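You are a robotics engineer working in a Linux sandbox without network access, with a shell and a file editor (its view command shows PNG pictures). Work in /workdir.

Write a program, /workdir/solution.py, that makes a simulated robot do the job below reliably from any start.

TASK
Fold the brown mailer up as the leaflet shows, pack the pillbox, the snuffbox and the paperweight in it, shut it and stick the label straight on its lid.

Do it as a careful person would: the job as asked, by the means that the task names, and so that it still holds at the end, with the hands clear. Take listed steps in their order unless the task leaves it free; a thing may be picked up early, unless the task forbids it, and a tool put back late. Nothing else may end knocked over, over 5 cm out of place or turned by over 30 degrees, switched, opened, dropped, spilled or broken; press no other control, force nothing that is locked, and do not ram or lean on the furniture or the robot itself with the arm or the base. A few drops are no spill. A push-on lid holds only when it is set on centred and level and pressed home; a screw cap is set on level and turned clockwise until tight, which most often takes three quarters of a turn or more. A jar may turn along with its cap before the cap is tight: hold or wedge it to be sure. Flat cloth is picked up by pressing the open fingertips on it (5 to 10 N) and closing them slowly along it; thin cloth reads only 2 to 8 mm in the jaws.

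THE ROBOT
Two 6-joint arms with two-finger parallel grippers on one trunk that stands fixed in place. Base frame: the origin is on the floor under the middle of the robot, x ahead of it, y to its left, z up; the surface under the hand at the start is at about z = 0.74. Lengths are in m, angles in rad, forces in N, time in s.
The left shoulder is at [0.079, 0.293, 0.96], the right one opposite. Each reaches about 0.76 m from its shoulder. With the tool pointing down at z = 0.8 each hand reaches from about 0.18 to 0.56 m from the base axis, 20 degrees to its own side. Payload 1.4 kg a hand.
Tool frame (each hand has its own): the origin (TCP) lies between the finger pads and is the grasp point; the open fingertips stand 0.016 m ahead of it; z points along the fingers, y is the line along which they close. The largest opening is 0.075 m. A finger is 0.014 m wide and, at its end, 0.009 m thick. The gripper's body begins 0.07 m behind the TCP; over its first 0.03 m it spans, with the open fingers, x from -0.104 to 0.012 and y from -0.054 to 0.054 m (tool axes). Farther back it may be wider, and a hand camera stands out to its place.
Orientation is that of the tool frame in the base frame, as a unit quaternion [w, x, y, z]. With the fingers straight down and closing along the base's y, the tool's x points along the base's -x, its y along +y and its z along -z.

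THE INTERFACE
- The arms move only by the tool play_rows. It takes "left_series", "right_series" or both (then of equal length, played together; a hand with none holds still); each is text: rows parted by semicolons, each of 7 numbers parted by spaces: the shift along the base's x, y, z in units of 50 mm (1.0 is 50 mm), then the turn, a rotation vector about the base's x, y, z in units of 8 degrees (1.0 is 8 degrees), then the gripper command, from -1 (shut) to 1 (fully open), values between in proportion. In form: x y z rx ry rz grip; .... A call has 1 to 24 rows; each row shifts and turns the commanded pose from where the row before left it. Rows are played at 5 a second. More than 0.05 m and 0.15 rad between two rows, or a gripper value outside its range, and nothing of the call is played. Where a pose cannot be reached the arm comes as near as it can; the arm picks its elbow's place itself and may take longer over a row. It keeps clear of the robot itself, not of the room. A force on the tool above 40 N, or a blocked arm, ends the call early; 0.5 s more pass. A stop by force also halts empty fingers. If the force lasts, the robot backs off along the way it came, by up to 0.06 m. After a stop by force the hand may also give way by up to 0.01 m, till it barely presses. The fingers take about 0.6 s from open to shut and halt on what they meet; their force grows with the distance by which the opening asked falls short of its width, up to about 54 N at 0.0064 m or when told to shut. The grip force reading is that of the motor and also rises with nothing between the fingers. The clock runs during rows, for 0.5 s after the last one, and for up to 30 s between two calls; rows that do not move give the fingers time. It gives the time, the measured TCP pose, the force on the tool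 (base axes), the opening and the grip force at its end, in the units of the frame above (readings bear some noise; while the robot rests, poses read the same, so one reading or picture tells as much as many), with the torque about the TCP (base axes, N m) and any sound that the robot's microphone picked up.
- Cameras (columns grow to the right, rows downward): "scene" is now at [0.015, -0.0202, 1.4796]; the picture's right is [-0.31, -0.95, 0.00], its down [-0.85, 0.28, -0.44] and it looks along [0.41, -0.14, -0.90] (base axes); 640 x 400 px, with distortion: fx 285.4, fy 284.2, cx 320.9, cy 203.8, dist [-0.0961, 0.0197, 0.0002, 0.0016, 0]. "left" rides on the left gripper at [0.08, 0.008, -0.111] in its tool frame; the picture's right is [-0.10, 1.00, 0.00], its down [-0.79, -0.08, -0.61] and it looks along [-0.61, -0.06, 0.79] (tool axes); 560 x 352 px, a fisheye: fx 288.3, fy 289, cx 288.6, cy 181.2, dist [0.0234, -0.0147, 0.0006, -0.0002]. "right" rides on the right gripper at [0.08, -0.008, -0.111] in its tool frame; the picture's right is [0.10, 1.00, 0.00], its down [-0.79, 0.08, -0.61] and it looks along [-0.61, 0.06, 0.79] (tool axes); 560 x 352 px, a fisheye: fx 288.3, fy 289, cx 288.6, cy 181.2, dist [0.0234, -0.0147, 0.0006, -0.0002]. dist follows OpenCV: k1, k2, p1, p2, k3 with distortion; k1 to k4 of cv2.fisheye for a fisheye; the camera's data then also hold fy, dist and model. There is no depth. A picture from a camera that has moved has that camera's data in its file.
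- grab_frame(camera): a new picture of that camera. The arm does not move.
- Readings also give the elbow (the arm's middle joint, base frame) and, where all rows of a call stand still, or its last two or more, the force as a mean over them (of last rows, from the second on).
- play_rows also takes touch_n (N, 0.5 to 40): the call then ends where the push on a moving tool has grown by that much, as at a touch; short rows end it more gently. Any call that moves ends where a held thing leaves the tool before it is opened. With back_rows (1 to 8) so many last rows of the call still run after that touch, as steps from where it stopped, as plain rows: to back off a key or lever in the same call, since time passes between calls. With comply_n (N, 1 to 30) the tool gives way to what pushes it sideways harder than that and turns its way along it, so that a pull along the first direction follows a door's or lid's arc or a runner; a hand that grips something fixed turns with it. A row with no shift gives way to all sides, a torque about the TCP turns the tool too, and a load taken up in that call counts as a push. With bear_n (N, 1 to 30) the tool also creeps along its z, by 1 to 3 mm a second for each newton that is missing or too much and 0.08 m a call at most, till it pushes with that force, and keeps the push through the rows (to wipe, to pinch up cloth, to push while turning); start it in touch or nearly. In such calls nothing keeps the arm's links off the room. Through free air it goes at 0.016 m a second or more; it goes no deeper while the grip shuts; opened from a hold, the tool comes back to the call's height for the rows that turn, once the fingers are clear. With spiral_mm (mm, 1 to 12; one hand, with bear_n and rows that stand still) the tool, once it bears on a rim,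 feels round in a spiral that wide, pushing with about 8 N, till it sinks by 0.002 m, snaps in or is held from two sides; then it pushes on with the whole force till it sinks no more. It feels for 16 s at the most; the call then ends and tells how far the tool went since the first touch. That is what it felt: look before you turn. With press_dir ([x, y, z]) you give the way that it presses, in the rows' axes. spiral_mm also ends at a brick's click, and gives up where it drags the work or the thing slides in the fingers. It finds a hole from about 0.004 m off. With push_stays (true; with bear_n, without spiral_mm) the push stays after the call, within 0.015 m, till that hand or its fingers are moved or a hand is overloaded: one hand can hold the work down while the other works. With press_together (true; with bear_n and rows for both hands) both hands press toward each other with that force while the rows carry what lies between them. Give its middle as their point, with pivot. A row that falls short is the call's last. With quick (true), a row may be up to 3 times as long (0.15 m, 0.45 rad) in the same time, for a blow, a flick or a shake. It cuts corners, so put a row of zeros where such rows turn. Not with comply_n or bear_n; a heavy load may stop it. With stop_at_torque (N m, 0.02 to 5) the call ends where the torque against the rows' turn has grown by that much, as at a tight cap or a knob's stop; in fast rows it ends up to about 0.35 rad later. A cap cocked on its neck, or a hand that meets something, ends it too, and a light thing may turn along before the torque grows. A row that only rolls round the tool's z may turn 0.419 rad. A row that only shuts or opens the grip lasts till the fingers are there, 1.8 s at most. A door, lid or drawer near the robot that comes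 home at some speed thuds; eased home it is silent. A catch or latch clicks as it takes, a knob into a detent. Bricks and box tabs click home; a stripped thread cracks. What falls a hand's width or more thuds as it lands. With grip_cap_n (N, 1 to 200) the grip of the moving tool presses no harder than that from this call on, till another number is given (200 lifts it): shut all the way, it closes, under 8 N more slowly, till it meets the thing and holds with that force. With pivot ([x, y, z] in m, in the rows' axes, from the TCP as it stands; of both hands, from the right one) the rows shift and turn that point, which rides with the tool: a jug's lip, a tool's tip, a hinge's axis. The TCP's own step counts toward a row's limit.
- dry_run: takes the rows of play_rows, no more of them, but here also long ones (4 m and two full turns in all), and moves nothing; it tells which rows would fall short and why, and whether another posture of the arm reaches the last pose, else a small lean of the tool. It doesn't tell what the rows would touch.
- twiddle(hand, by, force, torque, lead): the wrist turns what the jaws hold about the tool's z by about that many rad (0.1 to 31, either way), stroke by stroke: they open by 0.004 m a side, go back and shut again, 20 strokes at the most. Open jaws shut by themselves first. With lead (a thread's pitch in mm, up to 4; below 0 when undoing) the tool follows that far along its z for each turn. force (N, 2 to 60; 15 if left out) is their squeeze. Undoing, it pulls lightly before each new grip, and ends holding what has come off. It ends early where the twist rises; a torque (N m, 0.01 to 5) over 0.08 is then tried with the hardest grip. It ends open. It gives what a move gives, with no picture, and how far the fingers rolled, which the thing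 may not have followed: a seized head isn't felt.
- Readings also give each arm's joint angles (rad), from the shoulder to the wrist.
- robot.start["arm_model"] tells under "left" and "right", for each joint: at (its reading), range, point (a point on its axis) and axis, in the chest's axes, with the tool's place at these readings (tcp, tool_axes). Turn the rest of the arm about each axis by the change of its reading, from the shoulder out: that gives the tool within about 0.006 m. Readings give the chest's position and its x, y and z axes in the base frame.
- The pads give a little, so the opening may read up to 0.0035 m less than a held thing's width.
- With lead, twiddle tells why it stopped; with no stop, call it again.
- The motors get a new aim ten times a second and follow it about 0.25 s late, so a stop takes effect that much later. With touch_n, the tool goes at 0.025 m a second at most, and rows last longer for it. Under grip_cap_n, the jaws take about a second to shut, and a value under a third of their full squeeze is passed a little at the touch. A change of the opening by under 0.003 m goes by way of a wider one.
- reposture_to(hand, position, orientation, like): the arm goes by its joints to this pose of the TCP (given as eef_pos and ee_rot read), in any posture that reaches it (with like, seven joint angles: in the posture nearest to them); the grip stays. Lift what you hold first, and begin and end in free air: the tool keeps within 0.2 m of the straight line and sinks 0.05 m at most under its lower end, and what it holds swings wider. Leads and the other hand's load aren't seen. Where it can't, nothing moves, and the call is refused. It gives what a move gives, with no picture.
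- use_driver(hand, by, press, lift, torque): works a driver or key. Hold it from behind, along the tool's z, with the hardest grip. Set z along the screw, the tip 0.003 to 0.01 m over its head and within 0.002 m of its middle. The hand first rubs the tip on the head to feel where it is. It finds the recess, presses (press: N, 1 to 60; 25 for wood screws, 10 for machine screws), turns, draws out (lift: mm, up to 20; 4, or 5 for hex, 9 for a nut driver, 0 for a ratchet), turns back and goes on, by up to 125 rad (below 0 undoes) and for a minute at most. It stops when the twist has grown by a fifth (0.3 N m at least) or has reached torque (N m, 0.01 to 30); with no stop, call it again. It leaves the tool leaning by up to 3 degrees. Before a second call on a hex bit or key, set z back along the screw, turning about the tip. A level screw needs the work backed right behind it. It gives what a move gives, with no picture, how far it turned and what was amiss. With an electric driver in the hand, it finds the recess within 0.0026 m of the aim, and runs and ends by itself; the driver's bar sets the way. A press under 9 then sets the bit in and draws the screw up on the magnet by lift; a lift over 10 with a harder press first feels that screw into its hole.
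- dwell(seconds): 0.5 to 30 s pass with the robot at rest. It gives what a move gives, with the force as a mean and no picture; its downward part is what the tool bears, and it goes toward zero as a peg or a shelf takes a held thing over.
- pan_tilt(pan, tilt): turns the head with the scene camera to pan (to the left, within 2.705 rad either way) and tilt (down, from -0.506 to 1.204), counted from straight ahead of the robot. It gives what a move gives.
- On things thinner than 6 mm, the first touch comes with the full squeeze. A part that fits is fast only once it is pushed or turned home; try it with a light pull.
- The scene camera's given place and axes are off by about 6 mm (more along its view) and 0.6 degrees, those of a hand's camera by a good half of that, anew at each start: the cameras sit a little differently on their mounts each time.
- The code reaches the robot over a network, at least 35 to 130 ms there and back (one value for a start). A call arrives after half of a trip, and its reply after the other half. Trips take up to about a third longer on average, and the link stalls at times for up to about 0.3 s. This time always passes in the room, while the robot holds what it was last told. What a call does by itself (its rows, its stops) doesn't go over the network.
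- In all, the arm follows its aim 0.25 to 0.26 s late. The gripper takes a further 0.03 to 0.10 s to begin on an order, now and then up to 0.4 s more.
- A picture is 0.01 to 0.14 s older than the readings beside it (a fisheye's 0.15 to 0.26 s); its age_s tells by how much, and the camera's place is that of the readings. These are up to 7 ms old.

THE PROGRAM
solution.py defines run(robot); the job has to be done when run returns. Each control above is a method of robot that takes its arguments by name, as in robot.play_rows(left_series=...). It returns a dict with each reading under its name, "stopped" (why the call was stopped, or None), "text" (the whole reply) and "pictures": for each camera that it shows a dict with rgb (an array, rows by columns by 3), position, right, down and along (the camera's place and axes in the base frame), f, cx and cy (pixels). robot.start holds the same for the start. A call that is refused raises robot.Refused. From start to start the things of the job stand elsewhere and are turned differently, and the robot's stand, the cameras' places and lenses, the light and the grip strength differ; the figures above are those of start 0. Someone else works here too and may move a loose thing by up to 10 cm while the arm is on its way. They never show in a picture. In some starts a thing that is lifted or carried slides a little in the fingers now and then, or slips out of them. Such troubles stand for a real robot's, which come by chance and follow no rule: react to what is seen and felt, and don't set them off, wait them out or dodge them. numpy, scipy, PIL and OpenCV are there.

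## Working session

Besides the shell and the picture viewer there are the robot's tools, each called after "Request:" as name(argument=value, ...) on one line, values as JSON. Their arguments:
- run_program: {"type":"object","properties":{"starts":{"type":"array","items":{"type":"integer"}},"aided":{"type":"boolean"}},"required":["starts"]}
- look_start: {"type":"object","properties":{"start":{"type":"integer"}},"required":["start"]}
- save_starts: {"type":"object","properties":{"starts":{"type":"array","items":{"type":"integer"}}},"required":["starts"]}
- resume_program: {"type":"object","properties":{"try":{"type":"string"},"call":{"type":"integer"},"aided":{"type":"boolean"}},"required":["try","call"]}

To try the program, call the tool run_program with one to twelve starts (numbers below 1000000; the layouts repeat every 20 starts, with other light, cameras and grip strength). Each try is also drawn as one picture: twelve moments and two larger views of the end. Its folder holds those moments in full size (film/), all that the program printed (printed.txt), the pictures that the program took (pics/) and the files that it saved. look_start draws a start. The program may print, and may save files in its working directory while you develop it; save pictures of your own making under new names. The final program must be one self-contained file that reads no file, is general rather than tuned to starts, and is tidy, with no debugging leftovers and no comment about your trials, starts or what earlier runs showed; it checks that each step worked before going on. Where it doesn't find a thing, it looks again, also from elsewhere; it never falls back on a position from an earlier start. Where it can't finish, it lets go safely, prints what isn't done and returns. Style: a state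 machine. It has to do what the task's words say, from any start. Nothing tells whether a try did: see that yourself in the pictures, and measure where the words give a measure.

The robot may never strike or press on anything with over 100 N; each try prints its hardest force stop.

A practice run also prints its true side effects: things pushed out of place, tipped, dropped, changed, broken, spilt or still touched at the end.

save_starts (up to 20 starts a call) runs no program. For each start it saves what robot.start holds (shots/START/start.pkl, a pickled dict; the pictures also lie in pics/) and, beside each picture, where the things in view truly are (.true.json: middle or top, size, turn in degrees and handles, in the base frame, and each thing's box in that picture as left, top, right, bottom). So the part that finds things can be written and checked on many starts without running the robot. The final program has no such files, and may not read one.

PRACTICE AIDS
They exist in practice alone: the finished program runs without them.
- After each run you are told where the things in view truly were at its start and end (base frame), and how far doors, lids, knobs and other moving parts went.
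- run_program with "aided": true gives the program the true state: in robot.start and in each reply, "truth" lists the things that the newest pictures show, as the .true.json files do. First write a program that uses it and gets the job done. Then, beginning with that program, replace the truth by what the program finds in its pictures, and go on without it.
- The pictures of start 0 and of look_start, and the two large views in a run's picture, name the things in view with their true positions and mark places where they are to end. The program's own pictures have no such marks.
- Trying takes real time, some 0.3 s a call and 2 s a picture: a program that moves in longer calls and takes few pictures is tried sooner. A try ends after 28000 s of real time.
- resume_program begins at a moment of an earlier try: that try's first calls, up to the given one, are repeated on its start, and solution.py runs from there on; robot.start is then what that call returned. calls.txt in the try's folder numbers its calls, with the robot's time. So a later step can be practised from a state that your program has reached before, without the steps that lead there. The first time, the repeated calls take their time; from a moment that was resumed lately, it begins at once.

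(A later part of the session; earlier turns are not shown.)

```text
truly, at the start (base frame, m): brown mailer middle [0.332, 0.015, 0.741], turned -101.0 degrees; pillbox middle [0.419, 0.37, 0.751], turned -180.0 degrees; brown mailer inside top [0.336, 0.014, 0.743], turned -101.0 degrees; snuffbox middle [0.407, 0.28, 0.751], turned 41.0 degrees; paperweight middle [0.547, 0.294, 0.751], turned 164.0 degrees; label middle [0.478, -0.236, 0.815], turned -115.0 degrees; brown mailer right front ear middle [0.234, -0.086, 0.741], turned to -0.0 degrees (shut 90.0, open 0.0); brown mailer front wall middle [0.254, 0.03, 0.741], turned to 0.0 degrees (shut 90.0, open 0.0); brown mailer right outer wall middle [0.308, -0.109, 0.741], turned to -0.0 degrees (shut 90.0, open 0.0); brown mailer right wall top middle [0.303, -0.139, 0.741], turned to -0.0 degrees (shut 90.0, open 0.0); brown mailer right inner wall middle [0.297, -0.169, 0.741], turned to 0.0 degrees (shut 90.0, open 0.0); brown mailer right back ear middle [0.386, -0.115, 0.741], turned to 0.0 degrees (shut 90.0, open 0.0); brown mailer back wall middle [0.41, 0.0, 0.741], turned to -0.0 degrees (shut 90.0, open 0.0); brown mailer left front ear middle [0.277, 0.145, 0.741], turned to -0.0 degrees (shut 90.0, open 0.0); brown mailer left outer wall middle [0.355, 0.139, 0.741], turned to -0.0 degrees (shut 90.0, open 0.0); brown mailer left inner wall middle [0.366, 0.199, 0.741], turned to -0.0 degrees (shut 90.0, open 0.0)
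truly, at the end (base frame, m): label middle [0.424, -0.024, 0.796], turned -69.0 degrees; brown mailer left wall top middle [0.369, 0.086, 0.797], turned to 81.4 degrees (shut 90.0, open 0.0); brown mailer right wall top middle [0.456, -0.084, 0.797], turned to 86.5 degrees (shut 90.0, open 0.0); brown mailer left lid wing middle [0.373, 0.079, 0.774], turned to 88.9 degrees (shut 90.0, open 0.0); brown mailer left outer wall middle [0.367, 0.089, 0.769], turned to 89.5 degrees (shut 90.0, open 0.0); brown mailer left inner wall middle [0.37, 0.082, 0.771], turned to 97.7 degrees (shut 90.0, open 0.0); brown mailer right lid wing middle [0.453, -0.076, 0.774], turned to 88.9 degrees (shut 90.0, open 0.0); brown mailer right outer wall middle [0.457, -0.086, 0.769], turned to 89.5 degrees (shut 90.0, open 0.0); brown mailer right inner wall middle [0.454, -0.08, 0.77], turned to 92.7 degrees (shut 90.0, open 0.0); brown mailer front wall middle [0.366, -0.023, 0.769], turned to 88.9 degrees (shut 90.0, open 0.0); brown mailer lid middle [0.412, 0.001, 0.794], turned to 91.2 degrees (shut 90.0, open 0.0); brown mailer tuck flap middle [0.369, -0.021, 0.768], turned to 88.4 degrees (shut 90.0, open 0.0); label feeder middle [0.519, -0.256, 0.777], turned -115.0 degrees; brown mailer back wall middle [0.457, 0.024, 0.769], turned to 91.4 degrees (shut 90.0, open 0.0); leaflet middle [0.75, 0.013, 0.873], turned -94.0 degrees
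truly, parts that move: brown mailer right front ear turns from 90 (shut) to 0 (open) degrees: -0 at the start, -24.7 to 144.5 on the way, 89.4 at the end; brown mailer front wall turns from 90 (shut) to 0 (open) degrees: 0 at the start, 0 to 147.1 on the way, 88.9 at the end; brown mailer right outer wall turns from 90 (shut) to 0 (open) degrees: -0 at the start, -0 to 90.5 on the way, 89.5 at the end; brown mailer right wall top turns from 90 (shut) to 0 (open) degrees: -0 at the start, -0.5 to 97.4 on the way, 86.5 at the end; brown mailer right inner wall turns from 90 (shut) to 0 (open) degrees: 0 at the start, 0 to 107.4 on the way, 92.7 at the end; brown mailer right back ear turns from 90 (shut) to 0 (open) degrees: 0 at the start, -30.7 to 146.4 on the way, 89.4 at the end; brown mailer back wall turns from 90 (shut) to 0 (open) degrees: -0 at the start, -0 to 147.5 on the way, 91.4 at the end; brown mailer left front ear turns from 90 (shut) to 0 (open) degrees: -0 at the start, -24.7 to 156.2 on the way, 89.4 at the end
FAILURE check_parcel could not see the label lie straight on the lid
end t=1067 cpu=113 F=89 B=91 lid=91 tuck=88 Lw=89 Rw=89 | (412.1 1.1 27.2)

start 196: the program ran to its end; ended at 1025 s after 504 calls; force stops 1, the hardest at 40 N; side effects: none; picture: runs/103_start196/film.png
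truly, at the start (base frame, m): brown mailer middle [0.369, -0.034, 0.741], turned -101.0 degrees; pillbox middle [0.295, 0.306, 0.751], turned -124.0 degrees; brown mailer inside top [0.373, -0.035, 0.743], turned -101.0 degrees; snuffbox middle [0.502, 0.289, 0.751], turned -43.0 degrees; paperweight middle [0.364, 0.264, 0.751], turned -109.0 degrees; label middle [0.346, -0.382, 0.815], turned -68.0 degrees; brown mailer right front ear middle [0.27, -0.134, 0.741], turned to -0.0 degrees (shut 90.0, open 0.0); brown mailer right outer wall middle [0.345, -0.157, 0.741], turned to -0.0 degrees (shut 90.0, open 0.0); brown mailer front wall middle [0.292, -0.018, 0.741], turned to 0.0 degrees (shut 90.0, open 0.0); brown mailer right wall top middle [0.339, -0.188, 0.741], turned to -0.0 degrees (shut 90.0, open 0.0); brown mailer left inner wall middle [0.406, 0.149, 0.741], turned to -0.0 degrees (shut 90.0, open 0.0); brown mailer left wall top middle [0.4, 0.12, 0.741], turned to -0.0 degrees (shut 90.0, open 0.0); brown mailer left front ear middle [0.316, 0.096, 0.741], turned to -0.0 degrees (shut 90.0, open 0.0); brown mailer right back ear middle [0.422, -0.164, 0.741], turned to 0.0 degrees (shut 90.0, open 0.0); brown mailer right inner wall middle [0.333, -0.217, 0.741], turned to 0.0 degrees (shut 90.0, open 0.0); brown mailer back wall middle [0.447, -0.049, 0.741], turned to -0.0 degrees (shut 90.0, open 0.0)
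truly, at the end (base frame, m): label middle [0.43, -0.024, 0.796], turned -61.0 degrees; label feeder middle [0.388, -0.366, 0.777], turned -68.0 degrees; brown mailer left wall top middle [0.37, 0.081, 0.797], turned to 84.6 degrees (shut 90.0, open 0.0); brown mailer left outer wall middle [0.369, 0.084, 0.769], turned to 89.5 degrees (shut 90.0, open 0.0); brown mailer left inner wall middle [0.372, 0.078, 0.77], turned to 94.6 degrees (shut 90.0, open 0.0); brown mailer left lid wing middle [0.375, 0.074, 0.774], turned to 88.9 degrees (shut 90.0, open 0.0); brown mailer right wall top middle [0.462, -0.086, 0.797], turned to 83.6 degrees (shut 90.0, open 0.0); brown mailer right outer wall middle [0.463, -0.089, 0.769], turned to 89.5 degrees (shut 90.0, open 0.0); brown mailer right inner wall middle [0.46, -0.083, 0.771], turned to 95.6 degrees (shut 90.0, open 0.0); brown mailer front wall middle [0.371, -0.028, 0.769], turned to 89.0 degrees (shut 90.0, open 0.0)
truly, parts that move: brown mailer right front ear turns from 90 (shut) to 0 (open) degrees: -0 at the start, -24.5 to 144.6 on the way, 89.4 at the end; brown mailer right outer wall turns from 90 (shut) to 0 (open) degrees: -0 at the start, -0 to 90.7 on the way, 89.5 at the end; brown mailer front wall turns from 90 (shut) to 0 (open) degrees: 0 at the start, 0 to 147 on the way, 89 at the end; brown mailer right wall top turns from 90 (shut) to 0 (open) degrees: -0 at the start, -0.4 to 98.2 on the way, 83.6 at the end; brown mailer left inner wall turns from 90 (shut) to 0 (open) degrees: -0 at the start, -0 to 112.4 on the way, 94.6 at the end; brown mailer left wall top turns from 90 (shut) to 0 (open) degrees: -0 at the start, -0.8 to 98.8 on the way, 84.6 at the end; brown mailer left front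 ear turns from 90 (shut) to 0 (open) degrees: -0 at the start, -24.5 to 154.7 on the way, 89.4 at the end; brown mailer right back ear turns from 90 (shut) to 0 (open) degrees: 0 at the start, -35.7 to 149 on the way, 89.5 at the end
end t=1025 cpu=112 F=89 B=91 lid=91 tuck=88 Lw=89 Rw=89 | (416.1 -2.6 28.7)

start 206: the program ran to its end; ended at 1006 s after 491 calls; force stops 1, the hardest at 40 N; side effects: none; picture: runs/103_start206/film.png
truly, at the start (base frame, m): brown mailer middle [0.295, -0.026, 0.741], turned -86.0 degrees; pillbox middle [0.462, 0.172, 0.751], turned 75.0 degrees; brown mailer inside top [0.299, -0.026, 0.743], turned -86.0 degrees; snuffbox middle [0.511, 0.357, 0.751], turned -85.0 degrees; paperweight middle [0.416, 0.352, 0.751], turned -119.0 degrees; label middle [0.375, -0.325, 0.815], turned -112.0 degrees; brown mailer right outer wall middle [0.304, -0.152, 0.741], turned to -0.0 degrees (shut 90.0, open 0.0); brown mailer right back ear middle [0.381, -0.138, 0.741], turned to 0.0 degrees (shut 90.0, open 0.0); brown mailer right wall top middle [0.306, -0.183, 0.741], turned to -0.0 degrees (shut 90.0, open 0.0); brown mailer back wall middle [0.374, -0.021, 0.741], turned to -0.0 degrees (shut 90.0, open 0.0); brown mailer right front ear middle [0.226, -0.148, 0.741], turned to -0.0 degrees (shut 90.0, open 0.0); brown mailer right inner wall middle [0.308, -0.212, 0.741], turned to 0.0 degrees (shut 90.0, open 0.0); brown mailer front wall middle [0.217, -0.031, 0.741], turned to 0.0 degrees (shut 90.0, open 0.0); brown mailer right lid wing middle [0.459, -0.122, 0.741], turned to 0.0 degrees (shut 90.0, open 0.0); brown mailer lid middle [0.452, -0.016, 0.741], turned to -0.0 degrees (shut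 90.0, open 0.0); brown mailer left inner wall middle [0.283, 0.16, 0.741], turned to -0.0 degrees (shut 90.0, open 0.0)
truly, at the end (base frame, m): label middle [0.429, -0.022, 0.797], turned -60.0 degrees; label feeder middle [0.417, -0.342, 0.777], turned -112.0 degrees; brown mailer left wall top middle [0.365, 0.081, 0.797], turned to 82.5 degrees (shut 90.0, open 0.0); brown mailer left outer wall middle [0.364, 0.084, 0.769], turned to 89.5 degrees (shut 90.0, open 0.0); brown mailer left inner wall middle [0.367, 0.078, 0.771], turned to 96.7 degrees (shut 90.0, open 0.0); brown mailer left lid wing middle [0.37, 0.075, 0.775], turned to 88.9 degrees (shut 90.0, open 0.0); brown mailer right wall top middle [0.458, -0.085, 0.797], turned to 80.5 degrees (shut 90.0, open 0.0); brown mailer right outer wall middle [0.46, -0.088, 0.769], turned to 89.6 degrees (shut 90.0, open 0.0); brown mailer right lid wing middle [0.454, -0.078, 0.775], turned to 88.9 degrees (shut 90.0, open 0.0); brown mailer right inner wall middle [0.456, -0.082, 0.771], turned to 98.7 degrees (shut 90.0, open 0.0)
truly, parts that move: brown mailer right outer wall turns from 90 (shut) to 0 (open) degrees: -0 at the start, -0 to 90.5 on the way, 89.6 at the end; brown mailer right back ear turns from 90 (shut) to 0 (open) degrees: 0 at the start, -38.1 to 148.7 on the way, 89.5 at the end; brown mailer right wall top turns from 90 (shut) to 0 (open) degrees: -0 at the start, -0.5 to 99.2 on the way, 80.5 at the end; brown mailer back wall turns from 90 (shut) to 0 (open) degrees: -0 at the start, -0 to 149.5 on the way, 91.4 at the end; brown mailer right front ear turns from 90 (shut) to 0 (open) degrees: -0 at the start, -21.6 to 148.2 on the way, 89.4 at the end; brown mailer right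 inner wall turns from 90 (shut) to 0 (open) degrees: 0 at the start, -0.3 to 110.6 on the way, 98.7 at the end; brown mailer front wall turns from 90 (shut) to 0 (open) degrees: 0 at the start, 0 to 146 on the way, 89 at the end; brown mailer right lid wing turns from 90 (shut) to 0 (open) degrees: 0 at the start, 0 to 143.2 on the way, 88.9 at the end
end t=1006 cpu=112 F=89 B=91 lid=91 tuck=89 Lw=89 Rw=89 | (411.7 -2.0 29.2)

start 194: the program ran to its end; ended at 1069 s after 529 calls; force stops 2, the hardest at 40 N; side effects: none; picture: runs/103_start194/film.png
truly, at the start (base frame, m): brown mailer middle [0.208, 0.09, 0.741], turned -90.0 degrees; pillbox middle [0.218, 0.499, 0.751], turned -69.0 degrees; brown mailer inside top [0.212, 0.09, 0.743], turned -90.0 degrees; snuffbox middle [0.355, 0.329, 0.751], turned 148.0 degrees; paperweight middle [0.376, 0.444, 0.751], turned 172.0 degrees; label middle [0.334, -0.255, 0.815], turned -115.0 degrees; brown mailer back wall middle [0.287, 0.09, 0.741], turned to -0.0 degrees (shut 90.0, open 0.0); brown mailer right back ear middle [0.285, -0.027, 0.741], turned to 0.0 degrees (shut 90.0, open 0.0); brown mailer right outer wall middle [0.208, -0.036, 0.741], turned to -0.0 degrees (shut 90.0, open 0.0); brown mailer lid middle [0.364, 0.09, 0.741], turned to -0.0 degrees (shut 90.0, open 0.0); brown mailer right lid wing middle [0.365, -0.017, 0.741], turned to 0.0 degrees (shut 90.0, open 0.0); brown mailer right wall top middle [0.208, -0.067, 0.741], turned to -0.0 degrees (shut 90.0, open 0.0); brown mailer right inner wall middle [0.208, -0.097, 0.741], turned to 0.0 degrees (shut 90.0, open 0.0); brown mailer left inner wall middle [0.208, 0.277, 0.741], turned to 0.0 degrees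 (shut 90.0, open 0.0); brown mailer left back ear middle [0.285, 0.207, 0.741], turned to 0.0 degrees (shut 90.0, open 0.0); brown mailer tuck flap middle [0.438, 0.09, 0.741], turned to -0.0 degrees (shut 90.0, open 0.0)
truly, at the end (base frame, m): label middle [0.433, -0.037, 0.796], turned -61.0 degrees; label feeder middle [0.376, -0.275, 0.777], turned -115.0 degrees; brown mailer left wall top middle [0.37, 0.066, 0.797], turned to 85.6 degrees (shut 90.0, open 0.0); brown mailer left outer wall middle [0.369, 0.069, 0.769], turned to 89.5 degrees (shut 90.0, open 0.0); brown mailer left inner wall middle [0.372, 0.063, 0.77], turned to 93.7 degrees (shut 90.0, open 0.0); brown mailer left lid wing middle [0.375, 0.06, 0.774], turned to 88.9 degrees (shut 90.0, open 0.0); brown mailer right wall top middle [0.464, -0.099, 0.797], turned to 85.3 degrees (shut 90.0, open 0.0); brown mailer right outer wall middle [0.466, -0.102, 0.769], turned to 89.5 degrees (shut 90.0, open 0.0); brown mailer right inner wall middle [0.462, -0.096, 0.77], turned to 93.9 degrees (shut 90.0, open 0.0); brown mailer right lid wing middle [0.461, -0.092, 0.774], turned to 88.9 degrees (shut 90.0, open 0.0)
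truly, parts that move: brown mailer back wall turns from 90 (shut) to 0 (open) degrees: -0 at the start, -0 to 148.5 on the way, 91.4 at the end; brown mailer right back ear turns from 90 (shut) to 0 (open) degrees: 0 at the start, -34.7 to 147.6 on the way, 89.4 at the end; brown mailer right outer wall turns from 90 (shut) to 0 (open) degrees: -0 at the start, -0 to 90.7 on the way, 89.5 at the end; brown mailer lid turns from 90 (shut) to 0 (open) degrees: -0 at the start, -1.8 to 91.6 on the way, 91.2 at the end; brown mailer right lid wing turns from 90 (shut) to 0 (open) degrees: 0 at the start, 0 to 144.5 on the way, 88.9 at the end; brown mailer right wall top turns from 90 (shut) to 0 (open) degrees: -0 at the start, -0.5 to 98.9 on the way, 85.3 at the end; brown mailer right inner wall turns from 90 (shut) to 0 (open) degrees: 0 at the start, 0 to 105.1 on the way, 93.9 at the end; brown mailer left inner wall turns from 90 (shut) to 0 (open) degrees: 0 at the start, 0 to 105.5 on the way, 93.7 at the end
end t=1069 cpu=119 F=89 B=91 lid=91 tuck=88 Lw=89 Rw=89 | (417.2 -16.5 29.6)

start 221: the program ran to its end; ended at 1086 s after 517 calls; force stops 1, the hardest at 40 N; side effects: none; picture: runs/103_start221/film.png
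truly, at the start (base frame, m): brown mailer middle [0.332, 0.015, 0.741], turned -101.0 degrees; pillbox middle [0.419, 0.37, 0.751], turned -180.0 degrees; brown mailer inside top [0.336, 0.014, 0.743], turned -101.0 degrees; snuffbox middle [0.407, 0.28, 0.751], turned 41.0 degrees; paperweight middle [0.547, 0.294, 0.751], turned 164.0 degrees; label middle [0.478, -0.236, 0.815], turned -115.0 degrees; brown mailer right front ear middle [0.234, -0.086, 0.741], turned to -0.0 degrees (shut 90.0, open 0.0); brown mailer front wall middle [0.254, 0.03, 0.741], turned to 0.0 degrees (shut 90.0, open 0.0); brown mailer right outer wall middle [0.308, -0.109, 0.741], turned to -0.0 degrees (shut 90.0, open 0.0); brown mailer right wall top middle [0.303, -0.139, 0.741], turned to -0.0 degrees (shut 90.0, open 0.0); brown mailer right inner wall middle [0.297, -0.169, 0.741], turned to 0.0 degrees (shut 90.0, open 0.0); brown mailer right back ear middle [0.386, -0.115, 0.741], turned to 0.0 degrees (shut 90.0, open 0.0); brown mailer back wall middle [0.41, 0.0, 0.741], turned to -0.0 degrees (shut 90.0, open 0.0); brown mailer left front ear middle [0.277, 0.145, 0.741], turned to -0.0 degrees (shut 90.0, open 0.0); brown mailer left outer wall middle [0.355, 0.139, 0.741], turned to -0.0 degrees (shut 90.0, open 0.0); brown mailer right lid wing middle [0.466, -0.119, 0.741], turned to 0.0 degrees (shut 90.0, open 0.0)
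truly, at the end (base frame, m): label middle [0.434, -0.016, 0.796], turned -62.0 degrees; label feeder middle [0.519, -0.256, 0.777], turned -115.0 degrees; brown mailer left wall top middle [0.373, 0.09, 0.797], turned to 81.0 degrees (shut 90.0, open 0.0); brown mailer left outer wall middle [0.371, 0.092, 0.769], turned to 89.6 degrees (shut 90.0, open 0.0); brown mailer left inner wall middle [0.375, 0.086, 0.771], turned to 98.1 degrees (shut 90.0, open 0.0); brown mailer left lid wing middle [0.377, 0.083, 0.774], turned to 88.9 degrees (shut 90.0, open 0.0); brown mailer right wall top middle [0.465, -0.077, 0.797], turned to 80.9 degrees (shut 90.0, open 0.0); brown mailer right outer wall middle [0.466, -0.08, 0.769], turned to 89.6 degrees (shut 90.0, open 0.0); brown mailer right inner wall middle [0.463, -0.074, 0.771], turned to 98.3 degrees (shut 90.0, open 0.0)
truly, parts that move: brown mailer right front ear turns from 90 (shut) to 0 (open) degrees: -0 at the start, -25 to 145.2 on the way, 89.4 at the end; brown mailer front wall turns from 90 (shut) to 0 (open) degrees: 0 at the start, 0 to 147.2 on the way, 89 at the end; brown mailer right outer wall turns from 90 (shut) to 0 (open) degrees: -0 at the start, -0.1 to 90.5 on the way, 89.6 at the end; brown mailer right wall top turns from 90 (shut) to 0 (open) degrees: -0 at the start, -0.5 to 98.7 on the way, 80.9 at the end; brown mailer right inner wall turns from 90 (shut) to 0 (open) degrees: 0 at the start, 0 to 111 on the way, 98.3 at the end; brown mailer right back ear turns from 90 (shut) to 0 (open) degrees: 0 at the start, -34.2 to 148.4 on the way, 89.4 at the end; brown mailer back wall turns from 90 (shut) to 0 (open) degrees: -0 at the start, -0 to 148.5 on the way, 91.4 at the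 end; brown mailer left front ear turns from 90 (shut) to 0 (open) degrees: -0 at the start, -25 to 155.4 on the way, 89.4 at the end
end t=1086 cpu=111 F=89 B=91 lid=91 tuck=88 Lw=89 Rw=89 | (418.8 6.2 28.9)

start 232: the program ran to its end; ended at 1200 s after 585 calls; force stops 0; side effects: none; picture: runs/103_start232/film.png
truly, at the start (base frame, m): brown mailer middle [0.285, 0.063, 0.741], turned -117.0 degrees; pillbox middle [0.279, 0.43, 0.751], turned 85.0 degrees; brown mailer inside top [0.289, 0.061, 0.743], turned -117.0 degrees; snuffbox middle [0.295, 0.307, 0.751], turned -13.0 degrees; paperweight middle [0.383, 0.391, 0.751], turned -144.0 degrees; label middle [0.251, -0.25, 0.815], turned -125.0 degrees; brown mailer right outer wall middle [0.228, -0.049, 0.741], turned to -0.0 degrees (shut 90.0, open 0.0); brown mailer back wall middle [0.356, 0.027, 0.741], turned to -0.0 degrees (shut 90.0, open 0.0); brown mailer right back ear middle [0.301, -0.076, 0.741], turned to 0.0 degrees (shut 90.0, open 0.0); brown mailer right wall top middle [0.214, -0.076, 0.741], turned to -0.0 degrees (shut 90.0, open 0.0); brown mailer front wall middle [0.215, 0.099, 0.741], turned to 0.0 degrees (shut 90.0, open 0.0); brown mailer right front ear middle [0.163, -0.006, 0.741], turned to -0.0 degrees (shut 90.0, open 0.0); brown mailer right inner wall middle [0.2, -0.103, 0.741], turned to 0.0 degrees (shut 90.0, open 0.0); brown mailer lid middle [0.425, -0.008, 0.741], turned to -0.0 degrees (shut 90.0, open 0.0); brown mailer right lid wing middle [0.376, -0.103, 0.741], turned to 0.0 degrees (shut 90.0, open 0.0); brown mailer left outer wall middle [0.343, 0.175, 0.741], turned to -0.0 degrees (shut 90.0, open 0.0)
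truly, at the end (base frame, m): label middle [0.442, -0.028, 0.796], turned -61.0 degrees; label feeder middle [0.288, -0.276, 0.777], turned -125.0 degrees; brown mailer left wall top middle [0.376, 0.077, 0.797], turned to 82.9 degrees (shut 90.0, open 0.0); brown mailer left outer wall middle [0.375, 0.08, 0.769], turned to 89.5 degrees (shut 90.0, open 0.0); brown mailer left inner wall middle [0.378, 0.074, 0.771], turned to 96.2 degrees (shut 90.0, open 0.0); brown mailer left lid wing middle [0.382, 0.072, 0.774], turned to 88.9 degrees (shut 90.0, open 0.0); brown mailer right wall top middle [0.47, -0.088, 0.797], turned to 84.5 degrees (shut 90.0, open 0.0); brown mailer right outer wall middle [0.472, -0.091, 0.769], turned to 89.5 degrees (shut 90.0, open 0.0); brown mailer right inner wall middle [0.469, -0.085, 0.77], turned to 94.7 degrees (shut 90.0, open 0.0)
truly, parts that move: brown mailer right outer wall turns from 90 (shut) to 0 (open) degrees: -0 at the start, -0 to 90.5 on the way, 89.5 at the end; brown mailer back wall turns from 90 (shut) to 0 (open) degrees: -0 at the start, -0 to 148.5 on the way, 89.5 at the end; brown mailer right back ear turns from 90 (shut) to 0 (open) degrees: 0 at the start, -34.4 to 145.6 on the way, 89.4 at the end; brown mailer right wall top turns from 90 (shut) to 0 (open) degrees: -0 at the start, -0.5 to 97.5 on the way, 84.5 at the end; brown mailer front wall turns from 90 (shut) to 0 (open) degrees: 0 at the start, 0 to 145.7 on the way, 91.1 at the end; brown mailer right front ear turns from 90 (shut) to 0 (open) degrees: -0 at the start, -20.8 to 146.1 on the way, 89.4 at the end; brown mailer right inner wall turns from 90 (shut) to 0 (open) degrees: 0 at the start, 0 to 110.3 on the way, 94.7 at the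 end; brown mailer lid turns from 90 (shut) to 0 (open) degrees: -0 at the start, -1.8 to 93.2 on the way, 93.1 at the end
end t=1199 cpu=146 F=91 B=90 lid=93 tuck=86 Lw=89 Rw=89 | (423.3 -5.5 29.7)
```

```bash
cd /workdir && cat /tmp/wedge.py | head -40; python3 /tmp/wedge.py 103 2>&1 | tail -40
```

```text
import glob,re,sys
rows=[]
for d in sorted(glob.glob('runs/09[4-6]_*')+glob.glob('runs/1[0-9][0-9]_*')):
    try: L=open(d+'/log.txt').read().split('\n')
    except: continue
    L=[re.sub(r' +',' ',l).replace('[ ','[') for l in L]
    i=next((k for k,l in enumerate(L) if 'wedge_tuck:14' in l),None)
    if i is None: continue
    seen=[l for l in L[:i] if 'SEEN' in l][-1]
    m=re.search(r'\(([-\d.]+) ([-\d.]+) ([-\d.]+)\) err\(([^)]*)\)',seen)
    sb=re.search(r' B=(\d+)',seen).group(1); sl=re.search(r' lid=(-?\d+)',seen); st=re.search(r' tuck=(-?\d+)',seen)
    j=next(k for k in range(i,len(L)) if L[k].startswith('== shut_lid') or 'FAILURE' in L[k] or k==len(L)-1)
    seg=L[i:j+1]; w=[l for l in seg if 'wedge_tuck:14' in l][-1]
    r=re.search(r'r\[([^\]]*)\] d\[([^\]]*)\] g(\d+)',w)
    tm=max(int(x) for l in seg if 'SEEN' not in l for x in re.findall(r'tuck=(-?\d+)',l))
    felt=[l.split('FELT')[1].strip() for l in seg if 'FELT' in l]
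    h=[l for l in L[:i] if 'wedge_tuck:13' in l][-1]; r0=re.search(r'r\[([^\]]*)\] d\[([^\]]*)\]',h)
    tb=re.search(r'B=(\d+)',h).group(1)
    res=re.sub(r'[LR][FB]?[eotiw]=-?\d+ ','',seg[-1].split(':',1)[-1]).split('|')[0]
    rows.append((float(m.group(2)),'%-14s y=%3.0f yaw=%4s e(%s) B%s/%s l%s t%s | r[%s] d[%s] g%s | %s tmax %d %s|%s'%(d[5:].replace('start',''),float(m.group(2)),m.group(3),m.group(4),sb,tb,sl and sl.group(1) or 0,st and st.group(1),r.group(1),r.group(2),r.group(3),felt and felt[0],tm,'S' if any('left the tool' in l for l in L[i-2:i+1]) else '',res)))
for _,s in sorted(rows): print(s)
102_196        y= -5 yaw=-1.8 e(0 -2 0.3) B84/85 l0 t46 | r[41 5 134] d[-15 0 3] g32 | [-5 127 24 38] tmax 133 | F=86 B=91 lid=91 tuck=88 
101_198        y= -4 yaw= 0.4 e(-5 -4 -0.2) B83/84 l0 t46 | r[40 6 131] d[-12 -1 6] g35 | [-5 128 27 42] tmax 135 | F=88 B=91 lid=91 tuck=88 
101_182        y= -4 yaw=-0.1 e(-4 -2 -0.1) B82/84 l4 t45 | r[43 6 133] d[-16 -1 5] g35 | [-7 128 24 42] tmax 132 | F=88 B=91 lid=91 tuck=88 
101_185        y= -3 yaw=-0.8 e(-1 10 -0.2) B83/85 l0 t45 | r[41 6 133] d[-14 -1 4] g35 | [-6 126 24 41] tmax 131 | F=88 B=91 lid=91 tuck=88 
101_196        y= -3 yaw= 1.4 e(-1 -3 0.1) B84/85 l0 t45 | r[41 6 132] d[-14 -1 5] g32 | [-5 129 25 39] tmax 135 | F=87 B=91 lid=91 tuck=88 
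101_1019       y= -2 yaw=-0.7 e(-1 3 -0.4) B85/86 l0 t45 | r[35 7 133] d[-10 -2 3] g35 | [-2 124 25 40] tmax 127 | F=83 B=91 lid=91 tuck=88 
102_190        y= -2 yaw= 0.2 e(0 3 0.8) B83/83 l16 t39 | r[23 10 121] d[-9 -5 10] g34 | [9 132 35 42] tmax 61 | F=91 B=91 lid=55 tuck=36 
102_206        y= -2 yaw=-1.1 e(4 -1 0.1) B86/86 l0 t46 | r[37 5 133] d[-11 0 4] g32 | [-2 127 25 38] tmax 132 | F=86 B=91 lid=91 tuck=88 
103_196        y= -1 yaw= 2.6 e(-0 -3 -0.1) B83/84 l0 t46 | r[43 10 129] d[-16 -5 9] g37 | [-9 131 28 47] tmax 135 | F=89 B=91 lid=91 tuck=88 
103_214        y= -1 yaw= 0.1 e(7 10 0.4) B84/85 l0 t45 | r[38 9 132] d[-12 -4 5] g35 | [-4 127 26 41] tmax 130 | F=85 B=91 lid=91 tuck=88 
103_189        y= -1 yaw= 0.4 e(7 0 -0.5) B85/85 l0 t46 | r[41 5 132] d[-14 0 6] g35 | [-6 128 26 42] tmax 135 | F=89 B=91 lid=91 tuck=88 
103_181        y= -1 yaw= 1.1 e(3 -3 0.2) B83/84 l0 t45 | r[40 8 129] d[-12 -3 9] g35 | [-6 130 29 43] tmax 134 | F=89 B=91 lid=91 tuck=88 
103_129        y= -0 yaw= 1.1 e(-4 2 0.1) B84/85 l0 t45 | r[43 10 131] d[-17 -5 6] g33 | [-7 132 26 41] tmax 136 | F=89 B=91 lid=91 tuck=88 
103_172        y= -0 yaw= 1.6 e(-1 4 0.1) B82/83 l0 t46 | r[41 9 128] d[-13 -4 10] g33 | [-5 134 30 43] tmax 138 | F=83 B=91 lid=73 tuck=97 
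101_190        y=  0 yaw=-1.1 e(0 4 1.0) B94/91 l30 t42 | r[13 8 123] d[-20 -3 -7] g35 | [16 129 25 42] tmax -42 | F=88 B=91 lid=52 tuck=-42 
102_197        y=  0 yaw=-2.2 e(1 -7 -0.6) B82/84 l0 t47 | r[41 5 133] d[-13 0 5] g33 | [-5 128 25 39] tmax 135 | F=87 B=91 lid=91 tuck=88 
103_206        y=  0 yaw= 1.6 e(4 -2 0.4) B83/84 l0 t46 | r[41 7 128] d[-14 -2 10] g37 | [-8 131 30 47] tmax 137 | F=89 B=91 lid=89 tuck=90 
103_149        y=  1 yaw= 0.7 e(-4 7 0.4) B83/84 l0 t46 | r[42 6 134] d[-15 -1 4] g35 | [-7 127 24 41] tmax 131 | F=89 B=91 lid=91 tuck=88 
101_197        y=  1 yaw= 0.2 e(1 -7 -0.7) B84/86 l0 t45 | r[40 5 131] d[-14 0 5] g35 | [-5 128 27 42] tmax 132 | F=86 B=91 lid=91 tuck=88 
103_221        y=  1 yaw= 0.4 e(-3 -10 0.7) B84/85 l0 t45 | r[37 5 129] d[-11 0 8] g35 | [-3 130 29 42] tmax 133 | F=88 B=91 lid=91 tuck=88 
103_169        y=  1 yaw=-0.0 e(-8 -13 -0.0) B83/84 l0 t46 | r[42 8 133] d[-15 -3 4] g35 | [-7 127 24 41] tmax 131 | F=86 B=91 lid=91 tuck=88 
103_194        y=  2 yaw=-0.4 e(-1 16 0.5) B82/83 l0 t47 | r[41 8 130] d[-13 -3 8] g35 | [-6 130 28 43] tmax 131 | F=87 B=91 lid=91 tuck=88 
101_186        y=  2 yaw= 1.8 e(-2 -0 -0.3) B82/83 l11 t42 | r[32 4 133] d[-12 1 1] g32 | [2 124 25 36] tmax 122 | F=83 B=91 lid=91 tuck=88 
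101_1007       y=  3 yaw= 0.5 e(-14 6 -0.6) B84/85 l6 t44 | r[33 6 133] d[-9 -1 3] g34 | [1 123 25 39] tmax 122 | F=82 B=91 lid=91 tuck=88 
103_232        y=  4 yaw= 0.5 e(-5 4 -0.3) B83/84 l0 t45 | r[40 8 129] d[-12 -3 8] g33 | [-4 131 29 41] tmax 135 | F=89 B=91 lid=90 tuck=90 
102_169        y= 32 yaw=-0.8 e(-8 -12 -0.2) B83/84 l0 t45 | r[44 11 132] d[-17 -6 5] g49 | [-14 124 24 56] tmax 92 | F=89 B=85 lid=2 tuck=50 
102_214        y= 38 yaw= 0.1 e(6 10 0.1) B82/84 l7 t57 | r[45 15 122] d[-20 -10 14] g34 | [-11 139 34 49] tmax 50 | F=89 B=91 lid=22 tuck=38 
102_172        y= 40 yaw= 1.1 e(-1 3 -0.1) B82/84 l0 t45 | r[41 6 134] d[-13 -1 4] g35 | [-6 126 24 41] tmax 151 | F=89 B=91 lid=36 tuck=82 
102_189        y= 41 yaw= 3.2 e(7 0 -0.4) B85/85 l0 t46 | r[42 13 121] d[-15 -8 16] g35 | [-8 139 36 50] tmax 138 S| F=85 B=91 lid=75 tuck=98 
101_189        y= 44 yaw=-3.3 e(7 1 -0.2) B84/84 l0 t45 | r[41 5 132] d[-14 0 5] g32 | [-5 130 26 39] tmax 134 | F=89 B=91 lid=91 tuck=88 
102_141        y= 46 yaw= 2.3 e(2 -4 -0.1) B83/84 l0 t47 | r[40 6 134] d[-13 -1 4] g35 | [-5 126 24 40] tmax 131 | F=88 B=91 lid=91 tuck=88 
101_194        y= 46 yaw=-0.5 e(-2 15 0.6) B83/84 l0 t46 | r[42 7 136] d[-14 -2 1] g32 | [-5 125 21 36] tmax 132 | F=84 B=91 lid=91 tuck=88 
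102_129        y= 47 yaw=-0.2 e(-4 2 0.4) B82/83 l0 t46 | r[44 11 133] d[-16 -6 5] g45 | [-12 124 24 52] tmax 117 | F=89 B=86 lid=-1 tuck=65 
102_149        y= 49 yaw= 2.8 e(-4 7 0.1) B86/87 l0 t44 | r[41 7 128] d[-16 -2 8] g25 | [-2 141 30 37] tmax 142 | F=88 B=91 lid=91 tuck=88 
```

```bash
cd /workdir && cat src/h_lid.py
```

```text
# ------------------------------------------------------------------ the lid

WING_TOP = 151
STOPS = {'front': (-1, 48, (90, -22, 37)), 'back': (1, 30, (25, 10, 42))}
SQUARE_BACK, FAR_LEAN, NEARLY_SHUT = 91, 15, 22
TUCK_BENT, TUCK_WEDGED, GRIP_DEPTH, WEDGE_GRIP = 35, 113, 24, 20
PITCH_RANGE = (-50, 10)
TIGHTEST_WEDGE = (127, 30, 42)
# Each stop: the arguments of astride.
PRESS_HOME = [(70, 110, 16, 5), (72, 54, 16, 5), (79, 12, 24, 6), (90, -12, 24, 10)]


def drag_box(rig, box, goal):
    """Pinch the folded box by its front wall and slide it to the goal."""
    point, att, step = np.array([-WALL_U - 2, 10, 30]), (90, 0, 30), box.step_to(goal)
    first, last, above = Side(box, 'right'), Side(goal, 'right'), np.array([0, 28, 50])
    rig.approach('right', first.pose(point + 2 * above, att), 0.04, [first.pose(point, att)])
    rig.grip('right', 0)
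    way = [Side(box.nudged(step * share), 'right').pose(point, att) for share in np.linspace(0, 1, 5)[1:]]
    rig.move('right', way, 0.06, 20)
    rig.move('right', [last.leg(point, att, gap=20), last.leg(point + 1.5 * above, att)])


def block_box(rig, side):
    """Stand a fingertip against the front end of a side wall, so that the box cannot turn that way."""
    att = (0, -20, 35)
    point = np.array([-36, OUTER_V + CARD / 2 + side.reach(att, -EY) - 1, 28])
    legs = [side.pose(point + 12 * EY, att), side.pose(point, att)]
    rig.approach(side.hand, side.pose(point + (0, 50, 60), att), 0, legs)


def unblock_box(rig, side):
    rig.play({side.hand: let_up(rig, side.hand, side.vector((0, 60, 50)) * MM)})


def fold_wing(rig, side, back):
    """Pinch a wing of the upright lid and turn it far in, so that it springs back to square."""
    wall = Flap((WALL_U, WING_V, CARD / 2), EX, 108)
    wing, lean = Flap(wall.point(back), EY, 27, -EX), 48

    def leg(angle, gap=0, drawn=0):
        pose = side.pose(wing.point(angle), tilted(90 - angle, lean)) * Pose((0, 0, -drawn * MM))
        return Leg(pose, gap * MM, np.r_[0, 0, 0, 0.15 * side.sign * EZ * (angle > 100)])

    start = leg(0, 36, 50)
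    rig.approach(side.hand, leg(0, 36, 90).pose, start.gap, [start, leg(0, 36)])
    rig.move(side.hand, [leg(0)])
    rig.grip(side.hand, 0)
    rig.move(side.hand, [leg(angle) for angle in np.linspace(0, WING_TOP, 12)[1:]], spin=40)
    rig.wait(12)
    rig.move(side.hand, [leg(angle) for angle in np.linspace(WING_TOP, 92, 5)[1:]], spin=40)
    rig.move(side.hand, [leg(89, 24), leg(89, 24, 50)])


def fold_tuck(rig, mailer):
    """Pinch the tuck down to its hinge, set the lid upright by it if it leans, and bend the tuck forwards."""
    side, lean = mailer.side('right'), mailer['back'] + mailer['lid'] - 90
    lid = Flap(Flap((WALL_U, 35, CARD / 2), EX, LID_U - WALL_U).point(mailer['back']), EZ, LID_LENGTH, -EX)

    def leg(angle, gap, radius=8, give=0.0, lean=min(lean, 0)):
        point = Flap(lid.point(lean), EZ, radius, -EX).point(angle)
        return side.leg(point, (90, 0, 22, -angle), np.array([2.5, 0, -6]) * give, gap)

    if lean > FAR_LEAN:
        hold_down(rig, mailer.side('left'), (-25, 97, LID_HEIGHT + 3), (0, -20, 32), 12, above=(0, 35, 50))
    start, over = (leg(lean + 8, 44, radius, lean=lean) for radius in (66, 8))
    rig.approach('right', start.pose.shifted(side.vector((-10, 40, 20)) * MM), start.gap, [start, over])
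    rig.move('right', [leg(lean + 4, 0, lean=lean)], 0.02)
    rig.grip('right', 0)
    raising = [leg(angle + 4, 0, lean=angle) for angle in np.arange(0, lean, 10)[::-1]]
    rig.move('right', raising + [leg(angle, 0, give=1) for angle in (20, 40, 60, 80)], spin=30)
    rig.wait(4)
    rig.move('right', [leg(60, 0, give=0.4), leg(45, 0)], spin=30)
    rig.grip('right', 0.03)
    rig.move('right', [leg(45, 30, 70)])
    if lean > FAR_LEAN:
        unblock_box(rig, mailer.side('left'))


class Straddle:
    """The jaws astride the lid's front edge, with the back wall, the lid and the tuck at these angles."""

    def __init__(self, side, back, lid, tuck):
        self.hinge = Flap((WALL_U, 5, CARD / 2), EX, LID_U - WALL_U).point(back)
        self.edge = Flap(Flap(self.hinge, EX, LID_LENGTH).point(back + lid), EX, 50)
        self.side, self.lid, self.tuck = side, back + lid, back + lid + tuck

    def leg(self, behind, ahead, clear=0.0, push=(0, 0)):
        """One fingertip `behind` the edge and `clear` of the lid, the other `ahead` of it on the tuck.

        `push` is along u and z.
        """
        rear, front = self.edge.point(self.lid, -behind, CARD / 2 + clear), self.edge.point(self.tuck, ahead, CARD / 2)
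        u, _, z = rear - front
        gap, pitch = np.hypot(u, z), np.clip(np.degrees(np.arctan2(-z, u)), *PITCH_RANGE)
        lever = gap / 2 * (sind(pitch) * EZ - cosd(pitch) * EX)
        pose = self.side.pose(front - lever if pitch > 0 else rear + lever, (90, 0, 42, pitch))
        return Leg(pose, gap * MM, self.side.wrench((push[0], 0, push[1]), lever * (clear > 1)))


def feel_lid(rig, side):
    """By the fingertips astride the lid's edge: the angles of lid and tuck, and each tip's distance from the edge."""
    def bearing(point, hinge):
        u, _, z = point - hinge
        return np.degrees(np.arctan2(z, u) + CARD / 2 / np.hypot(u, z)) % 360, np.hypot(u, z)

    tip, hinge = rig.tip(side.hand), Straddle(side, SQUARE_BACK, 0, 0).hinge
    tips = [side.local(tip.apply(way * rig.opening(side.hand) / 2 * EY)) for way in (-1, 1)]
    front, rear = sorted(tips, key=lambda point: point[0])
    lid, radius = bearing(rear, hinge)
    tuck, ahead = bearing(front, Flap(hinge, EX, LID_LENGTH).point(lid))
    return lid - SQUARE_BACK, tuck - lid, LID_LENGTH - radius, ahead


def wedge_tuck(rig, mailer):
    """Press the tuck down, far from its hinge, till it and the lid are wedged in the jaws. Tells whether they are."""
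    side, start = mailer.side('right'), np.array([mailer['back'], mailer['lid'], mailer['tuck']])
    lid = np.interp(mailer['back'] + mailer['lid'], (86, 104, 146), (6, 20, 50))
    goal, slope = np.array([SQUARE_BACK, lid, TUCK_WEDGED]), np.interp(lid, (6, 20, 50), (18, 32, 72))

    def leg(share, ahead, clear, force, slope):
        push = force * sind(slope), -force * cosd(slope)
        return Straddle(side, *(start + share * (goal - start))).leg(GRIP_DEPTH, ahead, clear, push)

    first = leg(-0.15 * (mailer['lid'] > 25), 38, 7, 0, 0)
    legs = [first, leg(0.3, 39, 5, 3.4, slope - 12), leg(0.65, 38, 3, 5.6, slope), leg(1, 31, 2, 7.5, slope)]
    above = first.pose.shifted(side.vector((-8, 25, 45)) * MM)
    rig.approach('right', above, first.gap, [first.pose.shifted(0.016 * EZ)])
    rig.move('right', legs, 0.04, grip_cap_n=WEDGE_GRIP)
    if rig.opening('right') > rig.row['right'].gap + 0.006:
        return False
    for _ in range(2):
        _, tuck, behind, ahead = feel_lid(rig, side)
        if 90 < tuck < TUCK_WEDGED - 1:
            narrower = np.radians(TUCK_WEDGED + 4 - tuck) * min(behind, ahead) * 0.85
            rig.grip('right', rig.row['right'].gap - np.clip(narrower, 3.2, 7) * MM)
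    return feel_lid(rig, side)[1] > 105


def lower_lid(rig, box, wedge, goal, enough):
    """Carry the lid down with the tuck wedged against it, harder if need be. Tells whether it came far enough.

    A tuck that is bent too far would stay slack in the box, so the jaws then bear down less.
    """
    side, (tuck, *tips) = Side(box, 'right'), wedge

    def leg(angle, share, more):
        usual = np.array([np.interp(angle, (20, 45, 68), parts) for parts in ((-1.6, -1.2, 0), (-7.5, -5, -5))])
        push = share * usual + more * np.array([-0.45, -0.89])
        return Straddle(side, SQUARE_BACK, angle, tuck).leg(*tips, 0, push)._replace(gap=None)

    for more in (0, 2.5, 5, 8):
        lid, bend = feel_lid(rig, side)[:2]
        if lid >= enough:
            return True
        angles = [goal] if more else np.linspace(lid + 5, goal, 3)
        rig.move('right', [leg(angle, np.interp(bend, (123, 140), (1, 0.5)), more) for angle in angles], 0.05)
    return feel_lid(rig, side)[0] >= enough


def astride(box, lid, tuck, ahead, down):
    """A leg that presses on the lid with one fingertip; the other is where a tuck at this angle would be."""
    return Straddle(Side(box, 'right'), SQUARE_BACK, lid, tuck).leg(GRIP_DEPTH, ahead, 0, (0, -down))


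def leave_lid(rig):
    hand = rig.aimed('right')
    off, clear, away = (hand.shifted(up * EZ) for up in (0.008, 0.025, TABLE_Z + 0.185 - hand.p[2]))
    rig.move('right', [Leg(None, push=NO_PUSH), off, Leg(clear, OPENING), away], grip_cap_n=200)


def stand_stop(rig, side, wall):
    """Stand the fingertips at the foot of the front or back wall, so that the box cannot slide that way."""
    way, w, att = STOPS[wall]
    foot = np.array([way * (WALL_U + CARD / 2 + side.reach(att, -way * EX) + 0.5), w, side.reach(att, -EZ)])
    hold_down(rig, side, foot, att, np.array([-2 * way, 0, -14]), above=(20 * way, 20, 60), near=(12 * way, 0, 8))


def close_lid(rig, mailer, locate):
    """Shut the lid with the right hand, while the left one first keeps the box from sliding and then watches it.

    `locate` finds the box, given its last pose and, for any pose, the angles that the hinges then seem to have.
    """
    def angles(box):
        return {'back': SQUARE_BACK, 'lid': feel_lid(rig, Side(box, 'right'))[0], 'tuck': wedge[0] + 6}

    with suppress(OutOfReach):
        stand_stop(rig, mailer.side('left'), 'back' if mailer['back'] + mailer['lid'] > 96 else 'front')
    wedged = wedge_tuck(rig, mailer)
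    wedge = np.minimum(feel_lid(rig, mailer.side('right'))[1:], TIGHTEST_WEDGE)
    half_shut = wedged and all(lower_lid(rig, mailer.pose, wedge, *stage) for stage in ((22, 14), (46, 39)))
    rig.play({'left': let_up(rig, 'left', -0.08 * rig.aimed('left').R[:, 2])})
    box = half_shut and locate(mailer.pose, angles)
    if box and lower_lid(rig, box, wedge, 69, 64):
        box = locate(box, angles) or box
        rig.move('right', [astride(box, *key) for key in PRESS_HOME], 0.05)
        rig.wait(6)
    else:
        rig.move('right', [Leg(None, OPENING, NO_PUSH)])
    leave_lid(rig)


def is_shut(mailer, gape=2.5):
    return mailer['back'] + mailer['lid'] > 180 - gape


def press_lid(rig, mailer):
    """Press home a lid whose tuck is inside the box, and squeeze the front wall upright against the tuck."""
    pressed, before, squeeze = (astride(mailer.pose, 90, *jaws, 10) for jaws in ((-10, 26), (35, 26), (104, 14)))
    touch = pressed.pose.shifted((8 + (LID_LENGTH - GRIP_DEPTH) * sind(mailer['back'] + mailer['lid'])) * MM * EZ)
    rig.approach('right', touch.shifted(0.04 * EZ), pressed.gap, [touch, pressed], 0.05)
    rig.move('right', [before, squeeze], 0.012, 15)
    rig.wait(12)
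    rig.move('right', [before], 0.012, 15)
    leave_lid(rig)
```

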